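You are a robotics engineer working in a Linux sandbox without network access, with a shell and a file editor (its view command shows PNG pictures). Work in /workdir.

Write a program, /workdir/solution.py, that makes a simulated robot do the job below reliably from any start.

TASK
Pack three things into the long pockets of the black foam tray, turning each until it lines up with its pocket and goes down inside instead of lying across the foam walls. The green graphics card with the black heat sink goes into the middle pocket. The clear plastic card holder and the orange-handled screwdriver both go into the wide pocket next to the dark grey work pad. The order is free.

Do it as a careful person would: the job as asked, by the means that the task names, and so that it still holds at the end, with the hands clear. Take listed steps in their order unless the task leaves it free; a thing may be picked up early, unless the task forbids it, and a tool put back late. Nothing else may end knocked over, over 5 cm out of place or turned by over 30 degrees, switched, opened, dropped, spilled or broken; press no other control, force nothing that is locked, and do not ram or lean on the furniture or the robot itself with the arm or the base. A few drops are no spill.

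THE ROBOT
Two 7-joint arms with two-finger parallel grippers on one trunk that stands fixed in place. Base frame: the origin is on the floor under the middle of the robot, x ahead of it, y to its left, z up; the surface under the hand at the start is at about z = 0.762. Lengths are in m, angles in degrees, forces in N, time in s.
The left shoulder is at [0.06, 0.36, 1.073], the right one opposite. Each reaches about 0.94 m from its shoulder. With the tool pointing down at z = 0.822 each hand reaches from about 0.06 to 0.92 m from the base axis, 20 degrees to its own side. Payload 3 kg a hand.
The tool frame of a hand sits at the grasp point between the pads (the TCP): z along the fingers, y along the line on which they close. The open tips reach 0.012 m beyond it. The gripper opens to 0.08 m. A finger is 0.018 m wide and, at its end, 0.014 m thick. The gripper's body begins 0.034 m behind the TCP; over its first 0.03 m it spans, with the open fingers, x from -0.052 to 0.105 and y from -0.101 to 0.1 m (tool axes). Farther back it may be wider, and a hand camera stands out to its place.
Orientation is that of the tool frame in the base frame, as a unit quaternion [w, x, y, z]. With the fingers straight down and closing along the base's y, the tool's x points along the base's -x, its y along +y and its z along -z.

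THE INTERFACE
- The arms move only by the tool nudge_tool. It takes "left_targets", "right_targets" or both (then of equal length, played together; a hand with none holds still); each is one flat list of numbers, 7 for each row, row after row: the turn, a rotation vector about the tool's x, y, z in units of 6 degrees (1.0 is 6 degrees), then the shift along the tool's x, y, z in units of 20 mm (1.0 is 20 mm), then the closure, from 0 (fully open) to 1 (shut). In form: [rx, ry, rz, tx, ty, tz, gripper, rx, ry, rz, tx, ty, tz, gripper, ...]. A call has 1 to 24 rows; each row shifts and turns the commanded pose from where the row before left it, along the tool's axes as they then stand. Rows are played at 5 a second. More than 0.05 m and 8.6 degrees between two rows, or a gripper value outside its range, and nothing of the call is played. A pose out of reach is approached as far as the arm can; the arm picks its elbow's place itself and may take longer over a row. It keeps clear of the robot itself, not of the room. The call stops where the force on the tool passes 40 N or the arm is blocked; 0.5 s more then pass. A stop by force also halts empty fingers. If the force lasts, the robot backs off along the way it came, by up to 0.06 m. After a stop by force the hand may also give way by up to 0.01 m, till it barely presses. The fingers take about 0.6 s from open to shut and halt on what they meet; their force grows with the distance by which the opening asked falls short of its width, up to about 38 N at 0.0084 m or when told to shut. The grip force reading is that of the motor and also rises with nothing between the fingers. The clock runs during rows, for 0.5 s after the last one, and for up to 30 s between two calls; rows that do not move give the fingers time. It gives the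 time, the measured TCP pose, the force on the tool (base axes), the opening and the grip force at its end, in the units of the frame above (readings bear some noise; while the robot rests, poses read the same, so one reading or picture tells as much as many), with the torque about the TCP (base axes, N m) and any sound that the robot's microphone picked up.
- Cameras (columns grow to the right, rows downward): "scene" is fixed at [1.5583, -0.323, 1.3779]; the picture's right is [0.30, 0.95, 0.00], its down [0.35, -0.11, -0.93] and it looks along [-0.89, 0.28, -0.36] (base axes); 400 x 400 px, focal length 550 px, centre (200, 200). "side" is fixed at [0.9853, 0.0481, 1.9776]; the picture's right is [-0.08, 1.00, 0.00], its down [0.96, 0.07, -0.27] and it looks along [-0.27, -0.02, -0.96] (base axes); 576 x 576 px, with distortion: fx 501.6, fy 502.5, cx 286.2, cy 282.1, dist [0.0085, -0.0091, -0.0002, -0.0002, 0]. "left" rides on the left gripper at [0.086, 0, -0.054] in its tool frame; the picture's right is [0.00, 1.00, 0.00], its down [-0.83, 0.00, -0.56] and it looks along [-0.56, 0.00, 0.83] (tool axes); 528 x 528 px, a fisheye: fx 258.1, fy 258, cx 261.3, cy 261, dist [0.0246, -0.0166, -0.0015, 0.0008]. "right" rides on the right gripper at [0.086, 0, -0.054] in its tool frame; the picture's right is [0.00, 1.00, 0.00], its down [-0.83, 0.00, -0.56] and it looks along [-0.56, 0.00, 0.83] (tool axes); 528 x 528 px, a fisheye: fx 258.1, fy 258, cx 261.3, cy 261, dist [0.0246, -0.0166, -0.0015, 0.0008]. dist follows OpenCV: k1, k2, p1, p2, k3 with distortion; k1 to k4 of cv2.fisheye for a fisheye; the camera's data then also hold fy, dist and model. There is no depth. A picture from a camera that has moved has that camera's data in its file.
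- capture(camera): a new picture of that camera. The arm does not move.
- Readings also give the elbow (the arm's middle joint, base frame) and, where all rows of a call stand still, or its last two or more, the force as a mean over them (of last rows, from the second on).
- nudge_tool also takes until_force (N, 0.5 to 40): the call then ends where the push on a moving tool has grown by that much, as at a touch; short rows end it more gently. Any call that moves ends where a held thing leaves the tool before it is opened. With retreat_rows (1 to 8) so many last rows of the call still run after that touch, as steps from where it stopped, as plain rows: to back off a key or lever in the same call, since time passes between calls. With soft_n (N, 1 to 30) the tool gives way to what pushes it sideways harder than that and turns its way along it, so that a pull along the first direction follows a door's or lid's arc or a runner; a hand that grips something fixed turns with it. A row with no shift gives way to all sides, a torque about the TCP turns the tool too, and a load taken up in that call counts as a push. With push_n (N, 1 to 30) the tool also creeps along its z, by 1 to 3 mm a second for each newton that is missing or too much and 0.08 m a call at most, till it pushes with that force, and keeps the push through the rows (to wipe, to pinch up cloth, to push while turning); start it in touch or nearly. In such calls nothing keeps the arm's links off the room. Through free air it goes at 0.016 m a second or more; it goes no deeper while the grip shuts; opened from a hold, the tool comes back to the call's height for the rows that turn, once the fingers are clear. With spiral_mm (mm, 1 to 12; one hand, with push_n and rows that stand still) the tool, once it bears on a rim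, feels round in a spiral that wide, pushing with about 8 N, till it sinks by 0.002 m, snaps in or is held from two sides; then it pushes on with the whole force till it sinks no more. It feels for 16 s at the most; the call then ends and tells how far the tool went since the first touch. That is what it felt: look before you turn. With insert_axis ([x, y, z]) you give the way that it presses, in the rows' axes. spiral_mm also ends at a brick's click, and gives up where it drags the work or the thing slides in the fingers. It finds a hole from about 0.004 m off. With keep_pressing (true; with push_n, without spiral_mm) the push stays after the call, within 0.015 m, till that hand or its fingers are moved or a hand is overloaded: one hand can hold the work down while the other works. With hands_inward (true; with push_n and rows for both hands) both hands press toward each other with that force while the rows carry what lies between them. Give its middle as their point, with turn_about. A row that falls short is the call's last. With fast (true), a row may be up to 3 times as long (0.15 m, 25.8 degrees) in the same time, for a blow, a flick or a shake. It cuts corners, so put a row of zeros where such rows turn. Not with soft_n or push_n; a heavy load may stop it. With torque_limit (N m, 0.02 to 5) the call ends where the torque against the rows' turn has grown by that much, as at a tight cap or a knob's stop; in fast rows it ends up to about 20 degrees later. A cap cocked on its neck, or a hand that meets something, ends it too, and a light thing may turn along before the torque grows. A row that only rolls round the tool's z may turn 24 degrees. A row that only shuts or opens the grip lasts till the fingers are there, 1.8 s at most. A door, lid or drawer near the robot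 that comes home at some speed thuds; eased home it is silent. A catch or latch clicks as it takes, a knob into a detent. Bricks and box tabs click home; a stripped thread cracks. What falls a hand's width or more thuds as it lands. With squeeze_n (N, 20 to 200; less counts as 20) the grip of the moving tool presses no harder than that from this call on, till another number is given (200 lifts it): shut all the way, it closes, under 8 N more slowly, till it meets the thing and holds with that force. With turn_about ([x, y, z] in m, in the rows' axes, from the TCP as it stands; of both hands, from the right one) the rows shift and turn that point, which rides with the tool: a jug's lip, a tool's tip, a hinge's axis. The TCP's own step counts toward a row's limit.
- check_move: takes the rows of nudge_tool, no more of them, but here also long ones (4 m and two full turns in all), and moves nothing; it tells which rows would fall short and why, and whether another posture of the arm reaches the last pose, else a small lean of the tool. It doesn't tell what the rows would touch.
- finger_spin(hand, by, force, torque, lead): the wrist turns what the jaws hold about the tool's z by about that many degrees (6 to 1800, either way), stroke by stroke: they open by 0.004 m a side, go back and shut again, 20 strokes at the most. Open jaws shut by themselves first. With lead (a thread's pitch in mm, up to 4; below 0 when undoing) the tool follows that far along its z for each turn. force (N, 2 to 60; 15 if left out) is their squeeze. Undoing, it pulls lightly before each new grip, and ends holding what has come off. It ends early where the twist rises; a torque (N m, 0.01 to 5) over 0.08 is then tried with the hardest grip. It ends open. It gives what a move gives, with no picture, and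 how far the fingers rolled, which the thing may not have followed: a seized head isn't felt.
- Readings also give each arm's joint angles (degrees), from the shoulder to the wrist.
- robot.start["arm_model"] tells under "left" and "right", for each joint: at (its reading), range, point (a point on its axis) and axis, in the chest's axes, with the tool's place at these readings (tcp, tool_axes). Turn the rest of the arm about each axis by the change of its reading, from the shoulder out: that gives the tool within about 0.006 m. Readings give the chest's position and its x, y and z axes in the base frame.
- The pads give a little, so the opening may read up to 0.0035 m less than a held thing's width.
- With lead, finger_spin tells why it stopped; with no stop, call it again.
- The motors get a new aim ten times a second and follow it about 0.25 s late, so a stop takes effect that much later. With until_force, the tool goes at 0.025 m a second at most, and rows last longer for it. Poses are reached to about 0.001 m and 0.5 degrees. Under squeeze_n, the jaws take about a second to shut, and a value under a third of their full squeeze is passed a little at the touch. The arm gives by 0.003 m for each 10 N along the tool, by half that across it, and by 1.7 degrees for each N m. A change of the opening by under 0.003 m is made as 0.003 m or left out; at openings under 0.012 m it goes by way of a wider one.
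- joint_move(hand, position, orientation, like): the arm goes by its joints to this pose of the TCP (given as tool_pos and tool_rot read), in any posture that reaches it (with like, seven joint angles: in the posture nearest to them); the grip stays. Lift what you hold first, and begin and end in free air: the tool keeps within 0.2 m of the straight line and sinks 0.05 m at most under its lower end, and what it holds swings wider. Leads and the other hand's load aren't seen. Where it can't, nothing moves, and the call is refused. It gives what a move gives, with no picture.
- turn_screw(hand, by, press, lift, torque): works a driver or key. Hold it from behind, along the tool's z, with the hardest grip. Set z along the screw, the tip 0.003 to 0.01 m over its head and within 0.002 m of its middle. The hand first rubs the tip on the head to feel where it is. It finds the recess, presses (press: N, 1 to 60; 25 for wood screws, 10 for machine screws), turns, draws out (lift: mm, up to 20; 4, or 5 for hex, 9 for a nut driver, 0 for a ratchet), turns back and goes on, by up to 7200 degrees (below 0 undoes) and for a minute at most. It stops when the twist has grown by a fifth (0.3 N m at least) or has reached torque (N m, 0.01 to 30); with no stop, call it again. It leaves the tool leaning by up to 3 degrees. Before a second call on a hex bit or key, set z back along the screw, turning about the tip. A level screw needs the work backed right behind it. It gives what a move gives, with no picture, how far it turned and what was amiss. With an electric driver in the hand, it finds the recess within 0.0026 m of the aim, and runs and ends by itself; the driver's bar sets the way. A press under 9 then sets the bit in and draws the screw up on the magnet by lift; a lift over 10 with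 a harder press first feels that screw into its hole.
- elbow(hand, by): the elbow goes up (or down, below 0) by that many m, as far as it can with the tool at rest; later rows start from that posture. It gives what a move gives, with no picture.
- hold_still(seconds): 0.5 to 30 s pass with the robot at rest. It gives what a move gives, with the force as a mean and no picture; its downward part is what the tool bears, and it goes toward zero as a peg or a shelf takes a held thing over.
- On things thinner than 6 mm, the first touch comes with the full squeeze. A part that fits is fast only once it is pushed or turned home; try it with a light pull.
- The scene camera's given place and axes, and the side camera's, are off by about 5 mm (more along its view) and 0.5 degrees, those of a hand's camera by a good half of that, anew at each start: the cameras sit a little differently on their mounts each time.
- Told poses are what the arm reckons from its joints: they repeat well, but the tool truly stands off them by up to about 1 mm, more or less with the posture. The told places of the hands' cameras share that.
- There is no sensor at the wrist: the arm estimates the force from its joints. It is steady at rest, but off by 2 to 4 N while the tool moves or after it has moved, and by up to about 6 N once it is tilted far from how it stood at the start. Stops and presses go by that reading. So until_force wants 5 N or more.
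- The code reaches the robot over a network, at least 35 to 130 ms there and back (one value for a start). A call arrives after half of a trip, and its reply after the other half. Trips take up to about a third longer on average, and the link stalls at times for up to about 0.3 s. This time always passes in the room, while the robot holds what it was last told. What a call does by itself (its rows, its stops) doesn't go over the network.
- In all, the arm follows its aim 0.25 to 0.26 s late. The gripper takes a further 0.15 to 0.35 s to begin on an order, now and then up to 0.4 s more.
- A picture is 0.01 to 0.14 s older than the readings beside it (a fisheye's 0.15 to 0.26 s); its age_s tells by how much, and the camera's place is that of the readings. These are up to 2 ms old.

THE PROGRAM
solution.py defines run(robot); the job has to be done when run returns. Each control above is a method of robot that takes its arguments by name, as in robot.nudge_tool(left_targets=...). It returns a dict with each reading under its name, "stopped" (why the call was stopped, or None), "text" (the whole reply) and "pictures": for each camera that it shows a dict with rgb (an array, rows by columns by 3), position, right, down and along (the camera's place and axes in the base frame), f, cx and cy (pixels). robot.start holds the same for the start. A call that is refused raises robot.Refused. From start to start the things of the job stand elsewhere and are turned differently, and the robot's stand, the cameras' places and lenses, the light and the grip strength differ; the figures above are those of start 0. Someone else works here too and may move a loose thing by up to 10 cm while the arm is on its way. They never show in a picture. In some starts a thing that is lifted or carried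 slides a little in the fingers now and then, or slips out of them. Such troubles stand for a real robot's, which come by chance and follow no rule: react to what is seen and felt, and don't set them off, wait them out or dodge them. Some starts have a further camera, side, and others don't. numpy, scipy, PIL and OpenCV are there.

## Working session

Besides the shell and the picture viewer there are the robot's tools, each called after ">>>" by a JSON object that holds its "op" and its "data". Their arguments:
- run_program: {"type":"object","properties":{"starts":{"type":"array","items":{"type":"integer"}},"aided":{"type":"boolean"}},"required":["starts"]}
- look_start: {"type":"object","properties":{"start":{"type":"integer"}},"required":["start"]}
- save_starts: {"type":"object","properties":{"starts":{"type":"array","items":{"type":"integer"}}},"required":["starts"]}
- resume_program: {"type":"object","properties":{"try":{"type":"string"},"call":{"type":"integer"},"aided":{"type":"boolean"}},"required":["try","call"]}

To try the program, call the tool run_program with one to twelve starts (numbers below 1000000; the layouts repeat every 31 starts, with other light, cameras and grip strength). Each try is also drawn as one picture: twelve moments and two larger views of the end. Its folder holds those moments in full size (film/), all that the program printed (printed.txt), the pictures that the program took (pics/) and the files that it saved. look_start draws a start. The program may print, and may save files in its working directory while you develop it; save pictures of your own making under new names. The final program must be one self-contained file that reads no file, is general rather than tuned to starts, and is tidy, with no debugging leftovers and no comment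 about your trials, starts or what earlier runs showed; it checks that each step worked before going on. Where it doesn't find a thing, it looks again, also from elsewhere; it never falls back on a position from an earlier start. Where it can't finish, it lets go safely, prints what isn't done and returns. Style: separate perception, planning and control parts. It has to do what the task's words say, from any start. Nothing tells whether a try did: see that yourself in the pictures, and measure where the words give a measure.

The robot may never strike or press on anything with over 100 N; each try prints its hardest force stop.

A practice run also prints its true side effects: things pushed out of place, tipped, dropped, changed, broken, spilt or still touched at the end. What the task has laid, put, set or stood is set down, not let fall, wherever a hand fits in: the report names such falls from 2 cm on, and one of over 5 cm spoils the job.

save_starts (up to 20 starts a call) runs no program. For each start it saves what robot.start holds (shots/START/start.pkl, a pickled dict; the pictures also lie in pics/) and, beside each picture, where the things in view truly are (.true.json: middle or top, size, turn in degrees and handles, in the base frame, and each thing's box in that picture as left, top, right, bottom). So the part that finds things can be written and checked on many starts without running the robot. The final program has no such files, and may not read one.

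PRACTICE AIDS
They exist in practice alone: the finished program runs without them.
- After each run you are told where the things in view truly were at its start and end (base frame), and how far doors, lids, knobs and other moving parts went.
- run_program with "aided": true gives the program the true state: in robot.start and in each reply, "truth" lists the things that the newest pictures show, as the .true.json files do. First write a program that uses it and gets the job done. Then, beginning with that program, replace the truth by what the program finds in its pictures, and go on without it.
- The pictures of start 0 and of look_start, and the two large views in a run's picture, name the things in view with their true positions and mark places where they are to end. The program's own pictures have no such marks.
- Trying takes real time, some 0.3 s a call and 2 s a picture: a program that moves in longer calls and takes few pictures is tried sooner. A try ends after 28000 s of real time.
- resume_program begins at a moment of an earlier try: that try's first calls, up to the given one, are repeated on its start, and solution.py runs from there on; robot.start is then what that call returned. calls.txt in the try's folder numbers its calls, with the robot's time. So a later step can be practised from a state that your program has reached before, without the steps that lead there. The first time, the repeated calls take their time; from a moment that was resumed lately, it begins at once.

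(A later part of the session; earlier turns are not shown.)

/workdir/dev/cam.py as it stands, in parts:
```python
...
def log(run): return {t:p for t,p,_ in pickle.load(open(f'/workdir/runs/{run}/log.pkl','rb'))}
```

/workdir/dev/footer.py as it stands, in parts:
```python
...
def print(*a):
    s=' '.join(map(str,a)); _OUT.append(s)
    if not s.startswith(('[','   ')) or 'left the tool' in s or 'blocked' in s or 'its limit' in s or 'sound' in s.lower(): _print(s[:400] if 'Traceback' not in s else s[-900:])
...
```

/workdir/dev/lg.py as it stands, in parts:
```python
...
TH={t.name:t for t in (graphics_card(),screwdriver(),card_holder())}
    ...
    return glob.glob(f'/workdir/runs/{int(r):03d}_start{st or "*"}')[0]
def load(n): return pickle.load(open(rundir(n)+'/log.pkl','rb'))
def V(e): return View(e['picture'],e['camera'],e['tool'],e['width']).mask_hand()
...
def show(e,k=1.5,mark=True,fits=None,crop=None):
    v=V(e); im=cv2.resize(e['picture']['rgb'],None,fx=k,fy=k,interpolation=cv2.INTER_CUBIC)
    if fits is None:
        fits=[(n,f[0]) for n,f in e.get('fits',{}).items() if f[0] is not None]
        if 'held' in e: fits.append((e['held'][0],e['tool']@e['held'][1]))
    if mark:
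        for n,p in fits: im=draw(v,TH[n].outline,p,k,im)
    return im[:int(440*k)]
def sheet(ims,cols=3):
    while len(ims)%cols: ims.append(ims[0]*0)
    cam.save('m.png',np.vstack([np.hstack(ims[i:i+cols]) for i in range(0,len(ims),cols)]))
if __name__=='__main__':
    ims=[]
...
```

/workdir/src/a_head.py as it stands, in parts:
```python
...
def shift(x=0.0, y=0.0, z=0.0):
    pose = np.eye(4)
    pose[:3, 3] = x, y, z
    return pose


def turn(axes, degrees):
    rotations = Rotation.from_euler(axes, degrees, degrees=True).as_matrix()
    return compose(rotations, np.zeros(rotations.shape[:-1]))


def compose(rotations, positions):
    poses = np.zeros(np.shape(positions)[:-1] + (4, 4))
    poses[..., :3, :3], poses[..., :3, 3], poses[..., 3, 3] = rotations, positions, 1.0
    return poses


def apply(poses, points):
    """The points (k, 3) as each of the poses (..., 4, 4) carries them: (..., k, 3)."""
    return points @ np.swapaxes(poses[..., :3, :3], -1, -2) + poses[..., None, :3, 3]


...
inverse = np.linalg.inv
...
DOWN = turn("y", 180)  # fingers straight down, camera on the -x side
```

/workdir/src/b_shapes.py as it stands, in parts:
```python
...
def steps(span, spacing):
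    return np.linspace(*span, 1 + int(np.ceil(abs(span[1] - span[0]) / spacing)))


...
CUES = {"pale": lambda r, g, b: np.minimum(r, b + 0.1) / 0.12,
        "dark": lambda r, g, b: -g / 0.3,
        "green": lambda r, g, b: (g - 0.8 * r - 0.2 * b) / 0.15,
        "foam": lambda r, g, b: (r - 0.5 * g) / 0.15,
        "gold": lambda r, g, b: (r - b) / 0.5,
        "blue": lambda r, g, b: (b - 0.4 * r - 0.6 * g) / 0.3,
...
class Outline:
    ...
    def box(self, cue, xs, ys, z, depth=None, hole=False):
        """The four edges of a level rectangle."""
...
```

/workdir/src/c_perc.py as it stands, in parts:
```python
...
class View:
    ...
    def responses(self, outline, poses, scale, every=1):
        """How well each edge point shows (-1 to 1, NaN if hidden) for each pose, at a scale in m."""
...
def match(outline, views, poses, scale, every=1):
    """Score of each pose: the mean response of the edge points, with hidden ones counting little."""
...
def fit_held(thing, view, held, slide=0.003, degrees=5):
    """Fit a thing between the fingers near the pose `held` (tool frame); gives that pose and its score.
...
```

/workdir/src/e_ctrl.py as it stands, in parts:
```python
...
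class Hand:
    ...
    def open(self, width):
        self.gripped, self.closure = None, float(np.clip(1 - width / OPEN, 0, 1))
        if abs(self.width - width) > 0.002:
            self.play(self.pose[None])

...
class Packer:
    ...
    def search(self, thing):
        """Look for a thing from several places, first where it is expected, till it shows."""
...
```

```bash
cd /workdir/runs; grep -h "check_held: card holder" 01[6-9]_*/trace.txt 020_*/trace.txt | python3 -c "
import sys,re,numpy as np
R=[]
for l in sys.stdin:
    m=re.search(r'change (\[.*?\]) ypr(\[.*?\]) (\[.*?\]) w (\S+)',l); R.append((eval(m[1]),eval(m[2]),max(eval(m[3])[-3:]),float(m[4])))
s=np.array([r[2] for r in R]); print(len(s),np.percentile(s,[0,2,5,10,25,50,75]))
print(np.sort(s)[:25])
"; grep -H "check_held" 01[6-9]_*/trace.txt 020_*/trace.txt | python3 -c "
import sys,re,numpy as np
for l in sys.stdin:
    m=re.search(r'change (\[.*?\]) ypr(\[.*?\]) (\[.*?\]) w (\S+)',l)
    if not m: print(l.strip()); continue
    if np.abs(eval(m[1])).max()>4 or np.abs(eval(m[2])).max()>5 or max(eval(m[3]))<.36: print(l.strip()[:170])
"; grep -H -B3 "slipped\|left the tool" 01[6-9]_*/trace.txt 020_*/trace.txt | cut -c1-150 | grep -v "^--" | tail -60
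```

```text
175 [0.2    0.2796 0.33   0.36   0.42   0.49   0.67  ]
[0.2  0.21 0.23 0.27 0.29 0.31 0.31 0.32 0.33 0.33 0.33 0.33 0.33 0.34
 0.34 0.35 0.35 0.36 0.36 0.36 0.37 0.37 0.37 0.38 0.38]
016_start1/trace.txt:   !! check_held: it does not sit in the fingers as it should
016_start1/trace.txt:[304s c117] check_held: card holder change [7.2, -0.3, 10.3] ypr[0.0, -11.5, 0.0] [0.1, 0.15, 0.17, 0.08, 0.38, 0.33] w 0.0188 (0.2)
016_start1/trace.txt:[310s c120] check_held: card holder change [-5.7, 1.0, 4.6] ypr[0.0, -5.1, 0.0] [0.44, 0.51, 0.54] w 0.0188 (0.2)
016_start10/trace.txt:[753s c257] check_held: card holder change [6.8, 1.2, -8.1] ypr[-0.0, -0.9, 0.0] [0.26, 0.33, 0.33] w 0.0203 (0.2)
016_start10/trace.txt:[764s c262] check_held: card holder change [-1.2, 0.2, 11.8] ypr[-0.0, -8.6, -0.0] [0.33, 0.26, 0.47] w 0.02 (0.2)
016_start14/trace.txt:[53s c17] check_held: graphics card change [4.7, -0.3, 1.3] ypr[0.0, -9.2, 0.0] [0.42, 0.54, 0.55] w 0.0454 (0.2)
016_start14/trace.txt:[141s c55] check_held: card holder change [6.4, -1.3, -3.1] ypr[0.0, 12.7, -0.0] [0.03, 0.2, 0.2] w 0.0194 (0.1)
016_start17/trace.txt:[153s c60] check_held: card holder change [1.0, -0.4, 0.9] ypr[0.0, -0.1, 0.0] [0.29, 0.29, 0.19] w 0.0195 (0.1)
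016_start25/trace.txt:[100s c42] check_held: screwdriver change [-3.5, -1.1, 4.1] ypr[0.9, 7.0, -0.7] [0.59, 0.65, 0.66] w 0.0283 (0.1)
016_start25/trace.txt:[150s c61] check_held: card holder change [-2.6, 1.0, 10.3] ypr[0.0, 1.9, 0.0] [0.19, 0.66, 0.66] w 0.019 (0.2)
016_start25/trace.txt:[191s c78] check_held: card holder change [1.0, 0.0, -0.0] ypr[0.0, -0.6, -0.0] [0.35, 0.35, 0.35] w 0.0195 (0.2)
016_start25/trace.txt:[270s c110] check_held: card holder change [0.8, -0.1, 0.4] ypr[0.0, -1.0, -0.0] [0.35, 0.35, 0.35] w 0.0195 (0.2)
016_start26/trace.txt:[261s c101] check_held: card holder change [5.2, -0.1, 2.5] ypr[0.0, -4.6, -0.0] [0.1, 0.33, 0.28] w 0.0193 (0.1)
016_start7/trace.txt:[112s c41] check_held: screwdriver change [3.0, 0.6, 5.5] ypr[4.2, 0.5, -1.1] [0.08, 0.62, 0.56] w 0.0313 (0.1)
017_start100/trace.txt:[116s c38] check_held: screwdriver change [6.8, 1.0, 7.7] ypr[2.4, -0.1, -0.6] [0.31, 0.58, 0.58] w 0.0311 (0.2)
017_start101/trace.txt:[111s c38] check_held: screwdriver change [-0.2, -0.2, 6.4] ypr[0.4, 6.2, -0.3] [0.49, 0.54, 0.5] w 0.0312 (0.2)
017_start101/trace.txt:[188s c70] check_held: card holder change [4.2, -1.0, 3.3] ypr[0.0, -23.1, -0.0] [0.39, 0.57, 0.57] w 0.0199 (0.2)
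017_start101/trace.txt:[242s c95] check_held: card holder change [3.9, 0.6, 5.8] ypr[0.0, 16.0, -0.0] [0.08, 0.42, 0.44] w 0.0192 (0.1)
017_start103/trace.txt:[80s c19] check_held: graphics card change [0.5, -0.3, 2.1] ypr[0.0, -6.3, 0.0] [0.52, 0.55, 0.49] w 0.0455 (0.2)
017_start108/trace.txt:[200s c76] check_held: card holder change [1.3, -0.1, 1.1] ypr[-0.0, 0.0, -0.0] [0.34, 0.34, 0.16] w 0.0194 (0.2)
017_start110/trace.txt:[114s c39] check_held: screwdriver change [5.1, 0.3, 7.0] ypr[-0.5, -0.7, 0.1] [0.56, 0.64, 0.63] w 0.0309 (0.1)
017_start110/trace.txt:[126s c44] check_held: screwdriver change [1.0, -0.1, -5.9] ypr[0.1, -2.5, -0.1] [0.57, 0.63, 0.63] w 0.0309 (0.2)
017_start111/trace.txt:[50s c14] check_held: graphics card change [1.2, -2.8, 10.1] ypr[0.0, 3.0, 0.0] [0.52, 0.58, 0.48] w 0.0454 (0.1)
018_start112/trace.txt:[250s c109] check_held: card holder change [-5.3, 0.5, 3.7] ypr[0.0, -0.5, -0.0] [0.53, 0.66, 0.66] w 0.0193 (0.1)
018_start115/trace.txt:[115s c41] check_held: screwdriver change [-0.3, -0.9, 4.3] ypr[2.2, 9.6, -2.0] [0.51, 0.57, 0.56] w 0.0311 (0.1)
018_start116/trace.txt:   !! check_held: it does not sit in the fingers as it should
018_start116/trace.txt:[182s c73] check_held: card holder change [-0.1, 0.9, 0.3] ypr[0.0, -0.9, -0.0] [0.08, 0.11, 0.13, 0.34, 0.33, 0.16] w 0.0192 (0.1)
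018_start118/trace.txt:[94s c38] check_held: screwdriver change [-3.4, -0.7, 2.4] ypr[-0.2, 12.6, 0.3] [0.48, 0.54, 0.53] w 0.0275 (0.1)
018_start118/trace.txt:[184s c76] check_held: card holder change [1.7, -0.2, -0.3] ypr[0.0, -1.8, 0.0] [0.33, 0.33, 0.33] w 0.0195 (0.1)
018_start120/trace.txt:[109s c42] check_held: screwdriver change [1.0, 1.9, 10.0] ypr[6.4, 10.2, -1.8] [0.11, 0.52, 0.42] w 0.0326 (0.1)
018_start136/trace.txt:[60s c20] check_held: graphics card change [6.1, -0.9, 0.6] ypr[0.0, -12.0, 0.0] [0.38, 0.54, 0.54] w 0.0454 (0.2)
018_start141/trace.txt:[148s c56] check_held: card holder change [-0.2, -0.2, 0.8] ypr[0.0, -0.3, 0.0] [0.32, 0.33, 0.24] w 0.0193 (0.1)
019_start122/trace.txt:[105s c37] check_held: screwdriver change [-2.7, -0.5, 6.7] ypr[0.6, 13.2, -0.7] [0.45, 0.45, 0.53] w 0.0302 (0.1)
019_start124/trace.txt:[158s c58] check_held: card holder change [-1.1, -0.4, 0.4] ypr[-0.0, -0.3, -0.0] [0.27, 0.27, 0.21] w 0.0193 (0.1)
019_start129/trace.txt:[98s c38] check_held: screwdriver change [7.6, -0.1, 1.6] ypr[-0.5, -7.2, 0.5] [0.57, 0.62, 0.5] w 0.0277 (0.1)
019_start129/trace.txt:[183s c74] check_held: card holder change [-1.1, -0.7, -0.4] ypr[0.0, -1.6, -0.0] [0.32, 0.32, 0.23] w 0.0195 (0.1)
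019_start130/trace.txt:[103s c39] check_held: screwdriver change [-2.4, 0.0, 5.1] ypr[0.2, 5.2, -0.2] [0.62, 0.67, 0.67] w 0.0308 (0.1)
019_start131/trace.txt:[110s c40] check_held: screwdriver change [1.5, -0.9, 4.8] ypr[0.4, 6.9, -0.2] [0.39, 0.53, 0.51] w 0.0283 (0.1)
020_start133/trace.txt:[50s c19] check_held: graphics card change [4.9, -0.6, 3.0] ypr[0.0, -13.8, 0.0] [0.14, 0.5, 0.51] w 0.0455 (0.2)
020_start133/trace.txt:[93s c38] check_held: screwdriver change [3.2, -0.3, 4.9] ypr[0.2, 3.4, -0.2] [0.45, 0.58, 0.53] w 0.0308 (0.1)
020_start138/trace.txt:[153s c62] check_held: card holder change [-2.8, 0.2, 1.2] ypr[0.0, -0.1, -0.0] [0.31, 0.23, 0.23] w 0.0193 (0.1)
020_start142/trace.txt:[172s c73] check_held: card holder change [-4.8, -0.3, 6.1] ypr[0.0, -1.6, -0.0] [0.3, 0.4, 0.21] w 0.0196 (0.1)
020_start143/trace.txt:[205s c84] check_held: card holder change [1.5, -0.4, -0.8] ypr[-0.0, -0.7, -0.0] [0.31, 0.29, 0.22] w 0.0195 (0.1)
020_start143/trace.txt:   !! check_held: it does not sit in the fingers as it should
020_start144/trace.txt:[183s c78] check_held: card holder change [-2.2, 0.3, 0.1] ypr[0.0, 0.5, -0.0] [0.31, 0.33, 0.26] w 0.0196 (0.1)
020_start189/trace.txt:[150s c64] check_held: card holder change [10.0, 0.7, 2.3] ypr[-0.0, 12.9, -0.0] [0.08, 0.15, 0.23] w 0.0194 (0.1)
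020_start189/trace.txt:   !! check_held: it does not sit in the fingers as it should
020_start189/trace.txt:[219s c98] check_held: card holder change [15.9, -1.0, 2.8] ypr[0.0, 14.3, 0.0] [0.11, 0.16, 0.11, 0.06, 0.11, 0.21] w 0.0194 (0.1)
020_start189/trace.txt:[226s c102] check_held: card holder change [-3.9, -0.4, 8.7] ypr[0.0, 9.2, -0.0] [0.28, 0.44, 0.41] w 0.0192 (0.1)
016_start26/trace.txt-DROP cross [-53.3, 34.8, 913.6] ypr[-170.3, 0.4, 0.3]
016_start26/trace.txt:Trouble with the card holder: it has slipped.
016_start27/trace.txt-[200s c78] look: #13 right tool [-200.0, 165.5, 856.8] ypr[90.6, -0.1, 0.2] q [33.0, 58.0, 16.0, 61.0, -16.0, 62.0, 3.0] (0.0)
016_start27/trace.txt-[200s c78] check_held: card holder change [0.9, 0.3, -0.8] ypr[0.0, 0.8, -0.0] [0.57, 0.57, 0.57] w 0.0192 (0.2)
016_start27/trace.txt-DROP cross [-2.2, 91.3, 912.0] ypr[90.4, -1.5, -0.0]
016_start27/trace.txt:Trouble with the card holder: it has slipped.
016_start7/trace.txt-[210s c79] look: #13 right tool [-249.7, 201.8, 856.2] ypr[-170.2, 0.0, 0.1] q [35.0, 56.0, 12.0, 64.0, -11.0, 61.0, -97.0] (0.0)
016_start7/trace.txt-[210s c79] check_held: card holder change [2.0, -0.8, 0.1] ypr[0.0, 0.5, 0.0] [0.51, 0.5, 0.5] w 0.0192 (0.2)
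016_start7/trace.txt-DROP cross [-46.2, 59.0, 915.4] ypr[117.6, 3.8, -0.4]
016_start7/trace.txt:Trouble with the card holder: it has slipped.
017_start101/trace.txt-[150s c53] plan_transfer: left cost 5.3 grasp [-29.0, -8.0, 35.0] ypr[-90.0, 0.0, 0.0] open 0.045 spot [-229.8, 198.4, 762.0] y
017_start101/trace.txt-[157s c55] creep: True short 0.7 F [-0.1, 0.6, 1.1] w 0.0451 (0.0)
017_start101/trace.txt-[158s c56] shut: w 0.0194 (0.0)
017_start101/trace.txt:   stop c57: in row 11 (left hand): the held thing left the tool; the commanded pose  F [-0.1, 2.1, 0.3] w 0.0 z 0.8429
017_start101/trace.txt:   !! creep: it has slipped
017_start101/trace.txt:Trouble with the card holder: it has slipped.
017_start101/trace.txt-[188s c70] look: #12 left tool [-225.5, 241.5, 857.2] ypr[31.6, 0.4, 0.1] q [16.0, 36.0, -2.0, 100.0, 2.0, 45.0, -0.0] (0.0)
017_start101/trace.txt-[188s c70] check_held: card holder change [4.2, -1.0, 3.3] ypr[0.0, -23.1, -0.0] [0.39, 0.57, 0.57] w 0.0199 (0.2)
017_start101/trace.txt-[190s c71] plan_descent: cost 0.0 thing [-229.8, 198.4, 762.0] ypr[120.0, 0.0, 0.0] tool [-204.3, 180.7, 799.4] ypr[30.0, 23.1,
017_start101/trace.txt:   stop c72: in row 8 (left hand): the held thing left the tool; the commanded pose i F [1.0, 1.6, 1.3] w 0.0 z 0.8239
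017_start101/trace.txt:   !! creep: it has slipped
017_start101/trace.txt:Trouble with the card holder: it has slipped.
017_start106/trace.txt-[208s c56] plan_transfer: left cost 5.7 grasp [-29.0, -8.0, 35.0] ypr[90.0, 0.0, 0.0] open 0.045 spot [-197.5, 160.5, 762.0] yp
017_start106/trace.txt-[223s c58] creep: True short 0.4 F [-0.6, 0.1, 1.4] w 0.0451 (0.0)
017_start106/trace.txt-[224s c59] shut: w 0.0191 (0.0)
017_start106/trace.txt:   stop c60: in row 14 (left hand): the held thing left the tool; the commanded pose  F [-0.4, 0.0, -0.6] w 0.0 z 0.8567
017_start106/trace.txt:   !! creep: it has slipped
017_start106/trace.txt:Trouble with the card holder: it has slipped.
018_start112/trace.txt-[192s c75] shut: w 0.0194 (0.0)
018_start112/trace.txt-[195s c77] look: #13 right tool [-190.1, 166.4, 856.7] ypr[-110.7, 0.1, -0.2] q [28.0, 61.0, 18.0, 57.0, -18.0, 64.0, -159.0] (
018_start112/trace.txt-[195s c77] check_held: card holder change [-2.0, 0.3, 0.5] ypr[-0.0, -1.5, 0.0] [0.66, 0.66, 0.66] w 0.0194 (0.1)
018_start112/trace.txt:   stop c79: in row 7 (right hand): the held thing left the tool; the commanded pose  F [0.5, 0.2, 0.5] w 0.0 z 0.918
018_start112/trace.txt:Trouble with the card holder: it has slipped.
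018_start112/trace.txt-[221s c92] shut: w 0.0194 (0.0)
018_start112/trace.txt-[224s c94] look: #16 right tool [-150.1, 111.0, 857.7] ypr[-130.9, -6.0, 0.5] q [21.0, 52.0, 19.0, 72.0, -14.0, 64.0, -143.0] (
018_start112/trace.txt-[224s c94] check_held: card holder change [-3.1, 0.2, 1.6] ypr[-0.0, -3.6, -0.0] [0.68, 0.69, 0.69] w 0.0194 (0.1)
018_start112/trace.txt:   stop c95: in row 5 (right hand): the held thing left the tool; the commanded pose  F [0.5, -0.6, -2.0] w 0.0 z 0.9201
018_start112/trace.txt:Trouble with the card holder: it has slipped.
018_start118/trace.txt-[181s c74] shut: w 0.0195 (0.0)
018_start118/trace.txt-[184s c76] look: #13 right tool [-258.5, 144.0, 855.9] ypr[89.6, -8.0, -0.2] q [30.0, 60.0, 16.0, 60.0, -16.0, 54.0, 1.0] (0.0)
018_start118/trace.txt-[184s c76] check_held: card holder change [1.7, -0.2, -0.3] ypr[0.0, -1.8, 0.0] [0.33, 0.33, 0.33] w 0.0195 (0.1)
018_start118/trace.txt:   stop c77: in row 5 (right hand): the held thing left the tool; the commanded pose  F [-0.3, 0.0, -0.3] w 0.0 z 0.9165
018_start118/trace.txt:Trouble with the card holder: it has slipped.
018_start120/trace.txt-[159s c63] shut: w 0.0194 (0.0)
018_start120/trace.txt-[163s c65] look: #10 left tool [-217.3, 364.4, 856.3] ypr[93.6, 0.2, -0.2] q [-1.0, 42.0, 5.0, 90.0, -4.0, 49.0, 55.0] (0.0)
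018_start120/trace.txt-[163s c65] check_held: card holder change [0.2, 0.3, 1.0] ypr[0.0, -0.1, 0.0] [0.75, 0.75, 0.75] w 0.0194 (0.1)
018_start120/trace.txt:   stop c67: in row 13 (left hand): the held thing left the tool; the commanded pose  F [-0.5, 2.6, 0.1] w 0.0 z 0.9146
018_start120/trace.txt:Trouble with the card holder: it has slipped.
018_start136/trace.txt-[147s c55] plan_transfer: left cost 4.3 grasp [-29.0, -8.0, 35.0] ypr[90.0, 0.0, 0.0] open 0.045 spot [-165.3, 84.7, 762.0] ypr
018_start136/trace.txt-[154s c57] creep: True short 0.2 F [-0.9, 0.3, 0.9] w 0.045 (0.0)
018_start136/trace.txt-[155s c58] shut: w 0.0192 (0.0)
018_start136/trace.txt:   stop c59: in row 8 (left hand): the held thing left the tool; the commanded pose i F [-1.3, -0.6, -0.9] w 0.0 z 0.8319
018_start136/trace.txt:   !! creep: it has slipped
018_start136/trace.txt:Trouble with the card holder: it has slipped.
020_start142/trace.txt-[136s c54] plan_transfer: right cost 2.5 grasp [-29.0, -8.0, 35.0] ypr[90.0, -16.0, 0.0] open 0.045 spot None (0.0)
020_start142/trace.txt-[144s c57] creep: True short 0.4 F [-1.5, 2.9, 1.6] w 0.0447 (0.0)
020_start142/trace.txt-[145s c58] shut: w 0.0194 (0.0)
020_start142/trace.txt:   stop c59: in row 14 (right hand): the held thing left the tool; the commanded pose F [0.0, 1.6, -2.5] w 0.0 z 0.8568
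020_start142/trace.txt:   !! creep: it has slipped
020_start142/trace.txt:Trouble with the card holder: it has slipped.
```

```bash
cd /workdir/dev; cat > h1.py <<'E'
from lg import *
import re
H=[]
for d in sorted(glob.glob('/workdir/runs/0[12]*_start*')):
    try: L=pickle.load(open(d+'/log.pkl','rb'))
    except Exception: continue
    for i,e in enumerate(L):
        if e['gripped'] and e['gripped']<.025:
            e=dict(e); e['id']=d.split('/')[-1].replace('_start','.')+f':{i}'; H.append(e)
pickle.dump(H,open('held.pkl','wb')); print(len(H))
th=TH['card holder']
for e in H:
    e['sc']=0
    if 'held' in e:
        v=V(e); e['sc']=match(th.outline,[v],(e['tool']@e['held'][1])[None],.001)[0]
H.sort(key=lambda e:e['sc'])
ims=[]
for e in H[:16]:
    im=show(e,2,mark=False)[440:860,130:930].copy(); im=cv2.resize(im,None,fx=.62,fy=.62,interpolation=cv2.INTER_AREA); cv2.putText(im,f"{e['id']} {e['sc']:.2f}",(5,20),0,.6,(255,255,0),1); ims.append(im)
sheet(ims,4)
E
python h1.py
```

```text
165
```

View /workdir/dev/m.png

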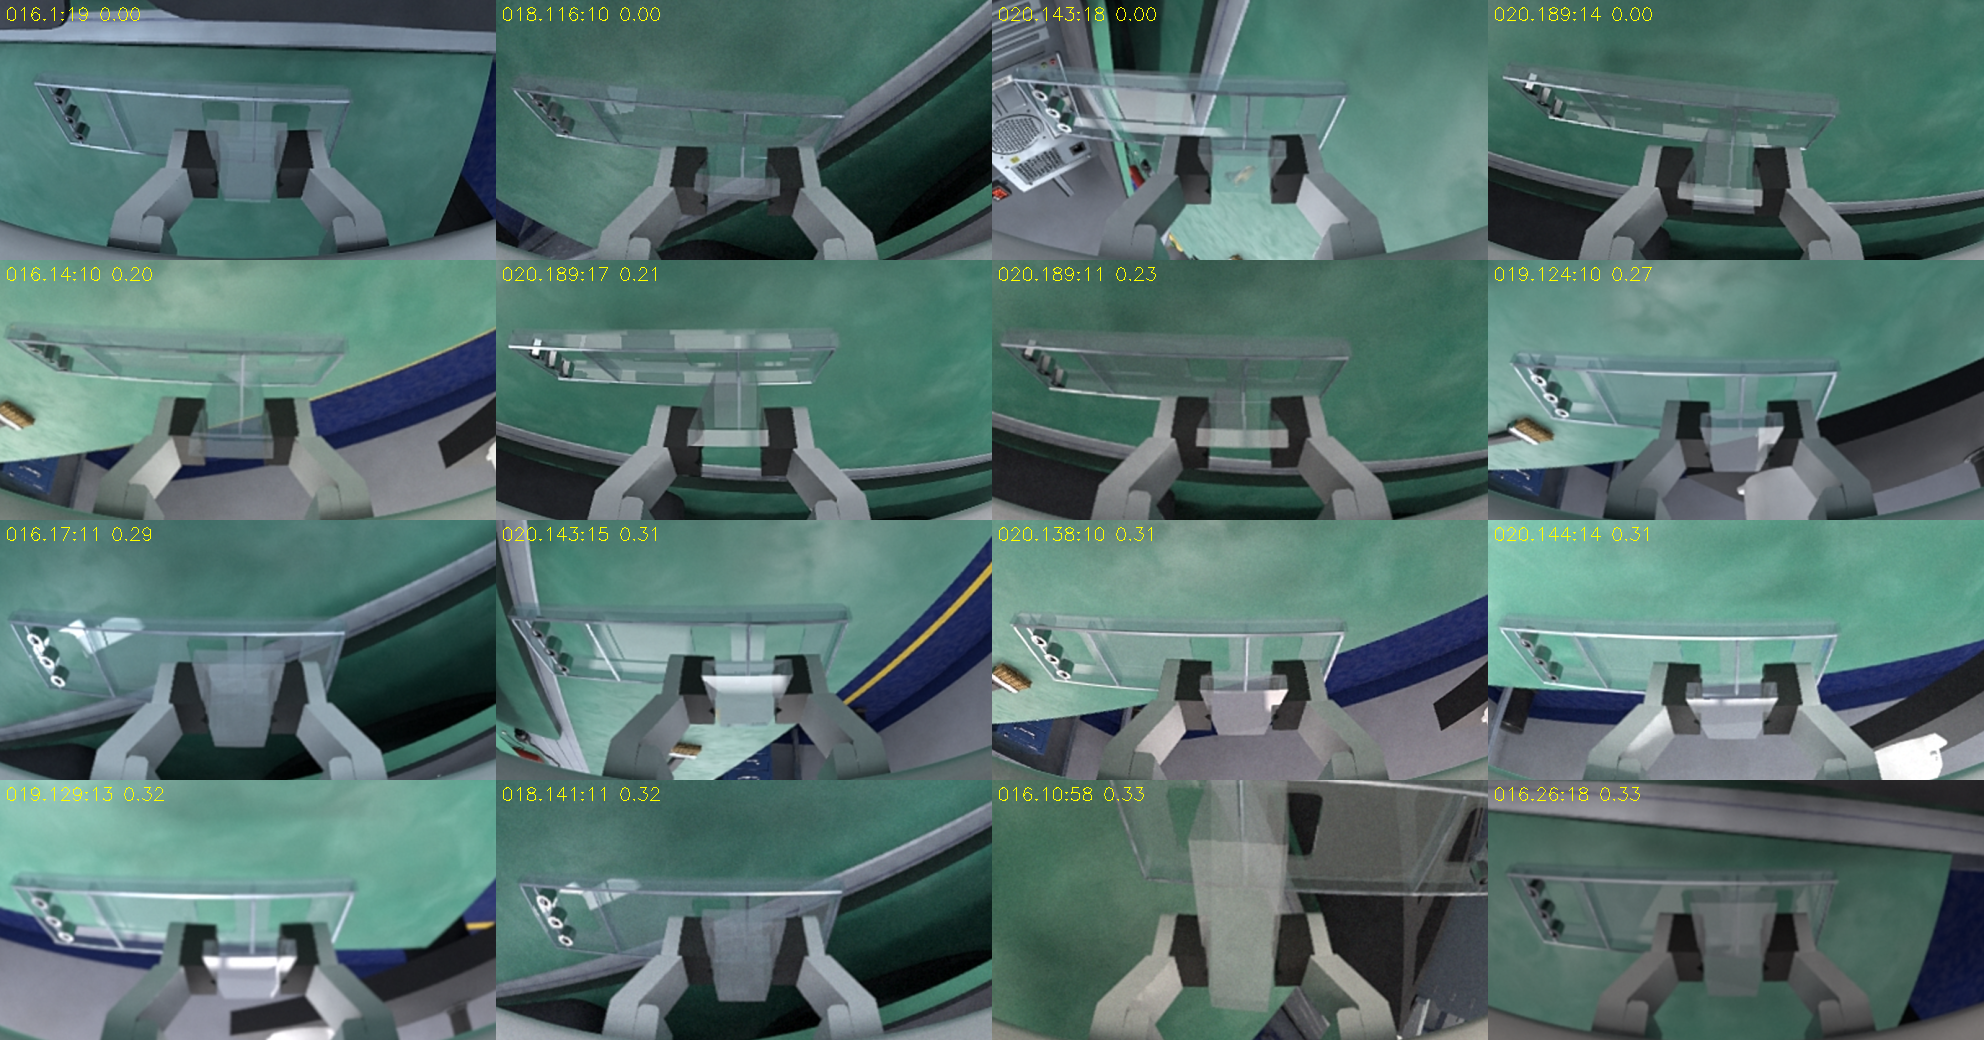

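```bash
cd /workdir/dev; cat > h2.py <<'E'
from lg import *
H=pickle.load(open('held.pkl','rb')); th=TH['card holder']; o=th.outline
G={1:[],-1:[]}
for e in H:
    if 'held' not in e: continue
    v=V(e); p=e['tool']@e['held'][1]; side=int(np.sign((inverse(p)@v.camera)[1,3]))
    G[side].append(v.responses(o,p[None],.001)[0])
import collections
seg=collections.OrderedDict(); k=0
for i in range(len(o.points)):
    if i and (np.linalg.norm(o.points[i]-o.points[i-1])>.0065 or (o.normals[i]!=o.normals[i-1]).any()): k+=1
    seg.setdefault(k,[]).append(i)
for k,ii in seg.items():
    print(k,len(ii),o.points[ii[0]]*1000,o.points[ii[-1]]*1000,o.normals[ii[0]],*[f"| shown {np.isfinite(np.array(G[s])[:,ii]).mean():.2f} mean {np.nanmean(np.array(G[s])[:,ii]):.2f}" for s in G])
print({s:len(G[s]) for s in G})
ims=[]
for e in H:
    if e['id'] in('020.144:14','020.189:17','020.143:18','018.116:10'):
        ims.append(show(e,4,mark=e['id']=='020.144:14')[950:1550,250:1650])
sheet(ims,1)
E
python h2.py 2>/dev/null
```

```text
0 10 [-68.5   -9.62   9.5 ] [-68.5   33.12   9.5 ] [-1.  0.  0.] | shown 1.00 mean 0.77 | shown 0.68 mean 0.74
1 27 [-65.96 -12.     9.5 ] [ 65.96 -12.     9.5 ] [ 0. -1.  0.] | shown 0.73 mean 0.66 | shown 0.99 mean 0.77
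2 10 [68.5  -9.62  9.5 ] [68.5  33.12  9.5 ] [1. 0. 0.] | shown 1.00 mean 0.82 | shown 1.00 mean 0.84
3 27 [-65.96  35.5    9.5 ] [65.96 35.5   9.5 ] [0. 1. 0.] | shown 1.00 mean 0.87 | shown 0.52 mean 0.59
4 10 [31.   -9.62  9.5 ] [31.   33.12  9.5 ] [1. 0. 0.] | shown 1.00 mean 0.40 | shown 1.00 mean 0.52
5 4 [-36.67 -38.    44.  ] [-21.52 -38.    44.  ] [ 0. -1.  0.] | shown 1.00 mean 0.85 | shown 0.54 mean 0.50
6 5 [-53.5    0.75   2.  ] [-53.5   22.75   2.  ] [1. 0. 0.] | shown 1.00 mean 0.82 | shown 0.33 mean 0.70
7 3 [-51.25  -2.     2.  ] [-42.25  -2.     2.  ] [0. 1. 0.] | shown 1.00 mean 0.60 | shown 0.97 mean 0.57
8 5 [-40.     0.75   2.  ] [-40.    22.75   2.  ] [-1.  0.  0.] | shown 1.00 mean 0.72 | shown 0.37 mean 0.51
9 3 [-51.25  25.5    2.  ] [-42.25  25.5    2.  ] [ 0. -1.  0.] | shown 1.00 mean 0.82 | shown 0.09 mean 0.50
10 5 [40.    0.75  2.  ] [40.   22.75  2.  ] [1. 0. 0.] | shown 1.00 mean 0.70 | shown 1.00 mean 0.76
11 3 [42.25 -2.    2.  ] [51.25 -2.    2.  ] [0. 1. 0.] | shown 1.00 mean 0.79 | shown 1.00 mean 0.53
12 5 [53.5   0.75  2.  ] [53.5  22.75  2.  ] [-1.  0.  0.] | shown 1.00 mean 0.26 | shown 1.00 mean 0.32
13 3 [42.25 25.5   2.  ] [51.25 25.5   2.  ] [ 0. -1.  0.] | shown 1.00 mean 0.74 | shown 1.00 mean 0.64
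14 14 [-39.2  -35.46  43.54] [-39.2   30.46  31.46] [-1.  0.  0.] | shown 0.43 mean 0.93 | shown 0.11 mean 0.94
15 16 [-39.2  -35.78  42.78] [-39.2   30.78   6.22] [-1.  0.  0.] | shown 0.57 mean 0.79 | shown 0.05 mean 0.50
16 14 [-19.   -35.46  43.54] [-19.    30.46  31.46] [1. 0. 0.] | shown 0.43 mean 0.92 | shown 0.11 mean 0.92
17 16 [-19.   -35.78  42.78] [-19.    30.78   6.22] [1. 0. 0.] | shown 0.57 mean 0.78 | shown 0.05 mean 0.25
{1: 56, -1: 105}
```

View /workdir/dev/m.png

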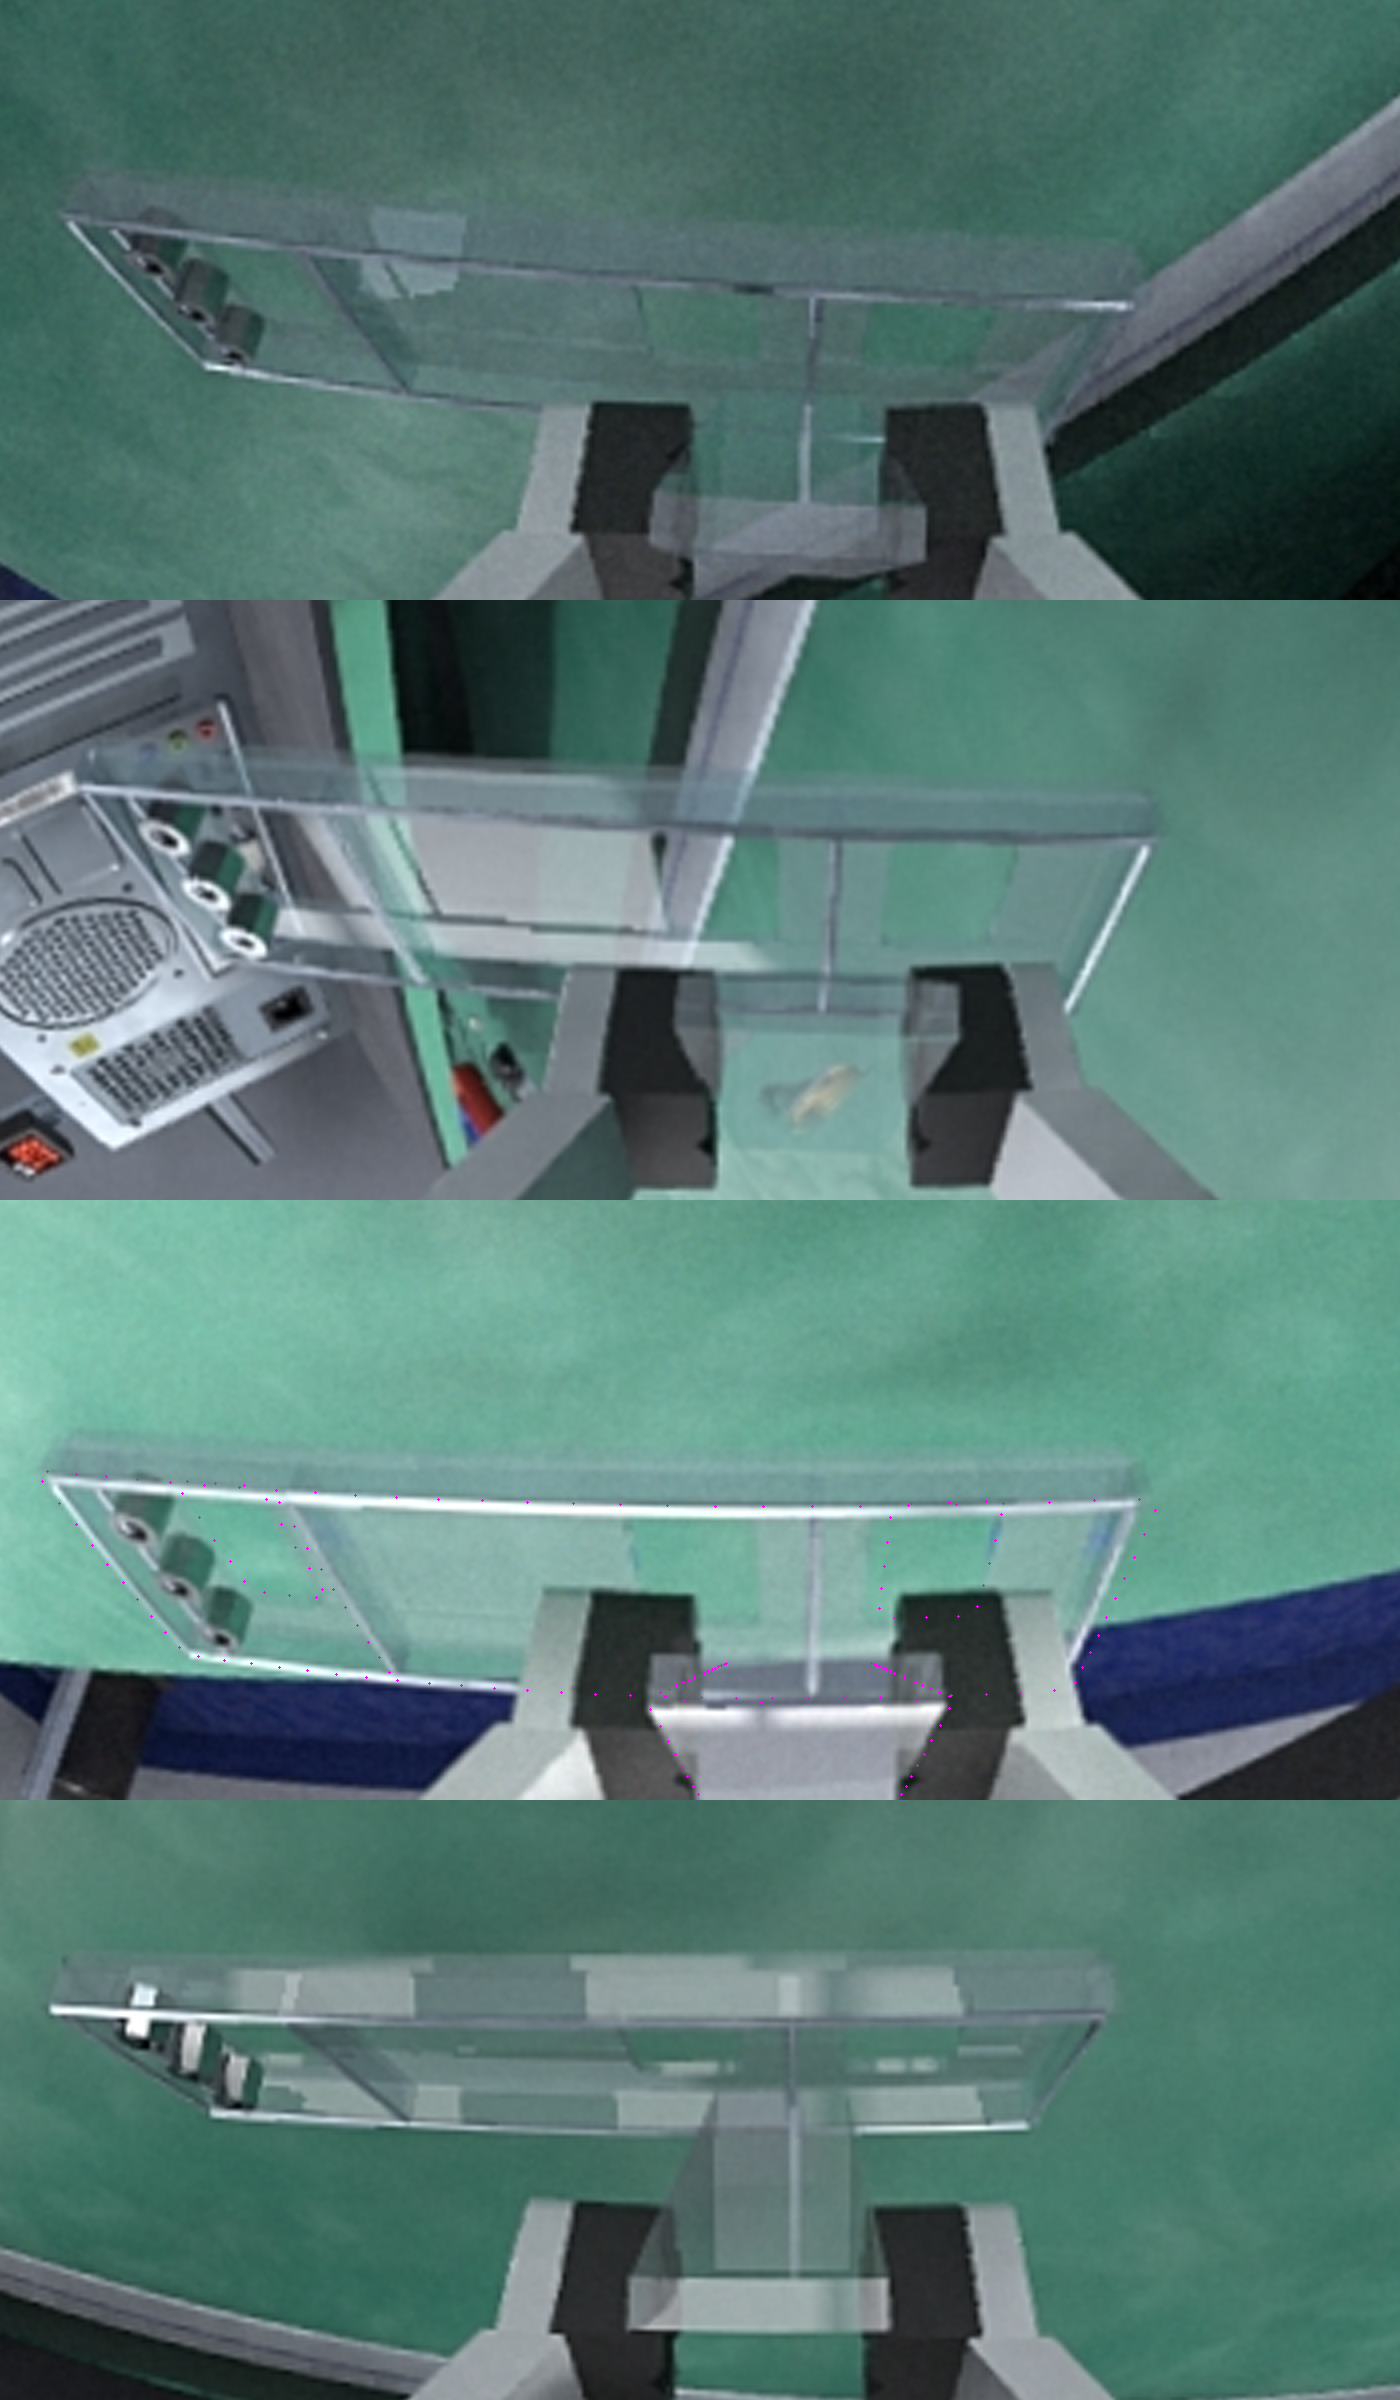

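```bash
cd /workdir/dev; cat > h3.py <<'E'
from lg import *
H=pickle.load(open('held.pkl','rb')); th=TH['card holder']
# nominal poses
nom=[]
for e in H:
    if 'held' in e: e['nom']=e['held'][1]
for i,e in enumerate(H):
    if 'nom' not in e:
        e['nom']=inverse(shift(-0.029,-0.008,0.035)@turn('z',90)@DOWN)
def facing(o,eye):
    o=copy.copy(o); rays=o.points-eye; n=np.cross(o.tangents,rays); n/=np.linalg.norm(n,axis=1,keepdims=True)+1e-9
    o.normals=np.float32(n*np.sign((n*o.normals).sum(1,keepdims=True))); return o
class O(Outline):
    def __init__(s,*a,**k): super().__init__(*a,**k); s.tangents=np.zeros((0,3))
    def line(s,cue,a,b,n,depth=1.0):
        k=len(s.points); super().line(cue,a,b,n,depth); s.tangents=np.vstack([s.tangents]+[np.subtract(b,a)]*(len(s.points)-k)); return s
CUES['g5']=lambda r,g,b:(np.minimum(r,b+.1)-.5*g)/.07
CUES['g7']=lambda r,g,b:((r+b)/2-.7*g)/.05
CUES['g3']=lambda r,g,b:(np.minimum(r,b+.1)-.3*g)/.09
def old(c,sn=0):
    plate, strip = ((-0.0685, 0.0685), (-0.012, 0.0355)), (-0.0392, -0.019)
    tip, ends = (-0.038, 0.044), ((0.033, 0.031), (0.033, 0.005))
    outline = O(0.005,sn).box(c, *plate, 0.0095, depth=0.0007)
    outline.line(c, (0.031, -0.012, 0.0095), (0.031, 0.0355, 0.0095), (1, 0, 0), 0)
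    outline.line(c, (strip[0], *tip), (strip[1], *tip), (0, -1, 0))
    for xs in ((-0.0535, -0.04), (0.04, 0.0535)):
        outline.box(c, xs, (-0.002, 0.0255), 0.002, hole=True)
    for (x, side), end in itertools.product(zip(strip, (-1, 1)), ends):
        outline.line(c, (x, *tip), (x, *end), (side, 0, 0), 0.01)
    return outline
def ridge(c,sn=0):
    o=O(.005,sn)
    for hole in (False,True): o.box(c,(-.0678,.0678),(-.0113,.0348),.0095,depth=0,hole=hole)
    for s in (-1,1): o.line(c,(0.031,-0.012,0.0095),(0.031,0.0355,0.0095),(s,0,0),0)
    return o
def search(o,e,face):
    v=V(e); v.camera=inverse(v.tool)@v.camera; held=e['nom']
    if face: o=facing(o,(inverse(held)@v.camera)[:3,3])
    T=np.array(list(itertools.product(steps((-.02,.02),.002),steps((-.01,.024),.002),steps((-44,44),4))))
    poses=compose(turn('y',T[:,2:])[:,:3,:3],np.c_[T[:,0],0*T[:,0],T[:,1]])@held
    sc=match(o,[v],poses,.002,2); order=np.argsort(-sc); res=[]; 
    def dist(a,b): return np.linalg.norm(apply(a,th.corners)-apply(b,th.corners),axis=-1).mean(-1)
    cand=poses[order[:1500]]
    t2=copy.copy(th); t2.outline=o; vv=V(e)
    while len(cand) and len(res)<4:
        res.append(fit_held(t2,vv,cand[0],.0015,3)); cand=cand[dist(cand[0],cand)>.008]
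    res.sort(key=lambda r:-r[1]); sec=max([s for p,s in res if dist(p,res[0][0])>.007]+[0])
    return res[0][0],res[0][1],sec,dist(res[0][0],held)
if __name__=='__main__':
  S=[e for e in H if (inverse(e['nom'])@inverse(e['tool'])@e['camera'])[1,3]<0][::2]+[e for e in H if 'held' not in e]
  for name,o,face in [('old',old('pale'),0),('oldface',old('pale'),1),('oldface g5',old('g5'),1),('ridge pale',ridge('pale'),1),('ridge g3',ridge('g3'),1),('ridge g5',ridge('g5'),1),('ridge g7',ridge('g7'),1)]:
    t=time.time(); R=np.array([search(o,e,face)[1:] for e in S])
    print(name,'score pct',np.percentile(R[:,0],[0,5,25,50]),'second',np.percentile(R[:,1],[50,90,100]),'margin',np.percentile(R[:,0]-R[:,1],[0,5,25,50]),'dist mm',np.percentile(R[:-4,2]*1e3,[50,90,100]),R[-4:,0],round(time.time()-t),flush=True)
E
python h3.py 2>&1 | tail -12
```

```text
old score pct [0.21 0.25 0.44 0.55] second [0.38 0.47 0.56] margin [0.01 0.02 0.07 0.15] dist mm [ 0.51  3.1  20.34] [0.28 0.22 0.34 0.21] 9
oldface score pct [0.24 0.31 0.5  0.59] second [0.43 0.52 0.57] margin [0.01 0.04 0.08 0.14] dist mm [ 0.79  6.14 31.28] [0.31 0.24 0.42 0.33] 9
oldface g5 score pct [0.25 0.32 0.54 0.62] second [0.44 0.53 0.57] margin [0.01 0.02 0.1  0.15] dist mm [ 0.71  6.39 31.53] [0.4  0.25 0.42 0.33] 9
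ridge pale score pct [0.11 0.19 0.41 0.54] second [0.45 0.67 0.72] margin [0.   0.   0.03 0.07] dist mm [ 2.05 22.22 23.18] [0.26 0.16 0.23 0.11] 9
ridge g3 score pct [0.11 0.19 0.43 0.54] second [0.45 0.68 0.73] margin [0.   0.   0.03 0.07] dist mm [ 2.02 21.53 23.19] [0.27 0.18 0.24 0.11] 8
ridge g5 score pct [0.13 0.2  0.45 0.56] second [0.45 0.68 0.79] margin [0.   0.   0.02 0.07] dist mm [ 2.06 21.09 23.17] [0.29 0.19 0.24 0.13] 9
ridge g7 score pct [0.12 0.2  0.47 0.54] second [0.45 0.65 0.71] margin [0.   0.01 0.04 0.07] dist mm [ 1.97 20.44 24.17] [0.28 0.2  0.22 0.12] 9
```

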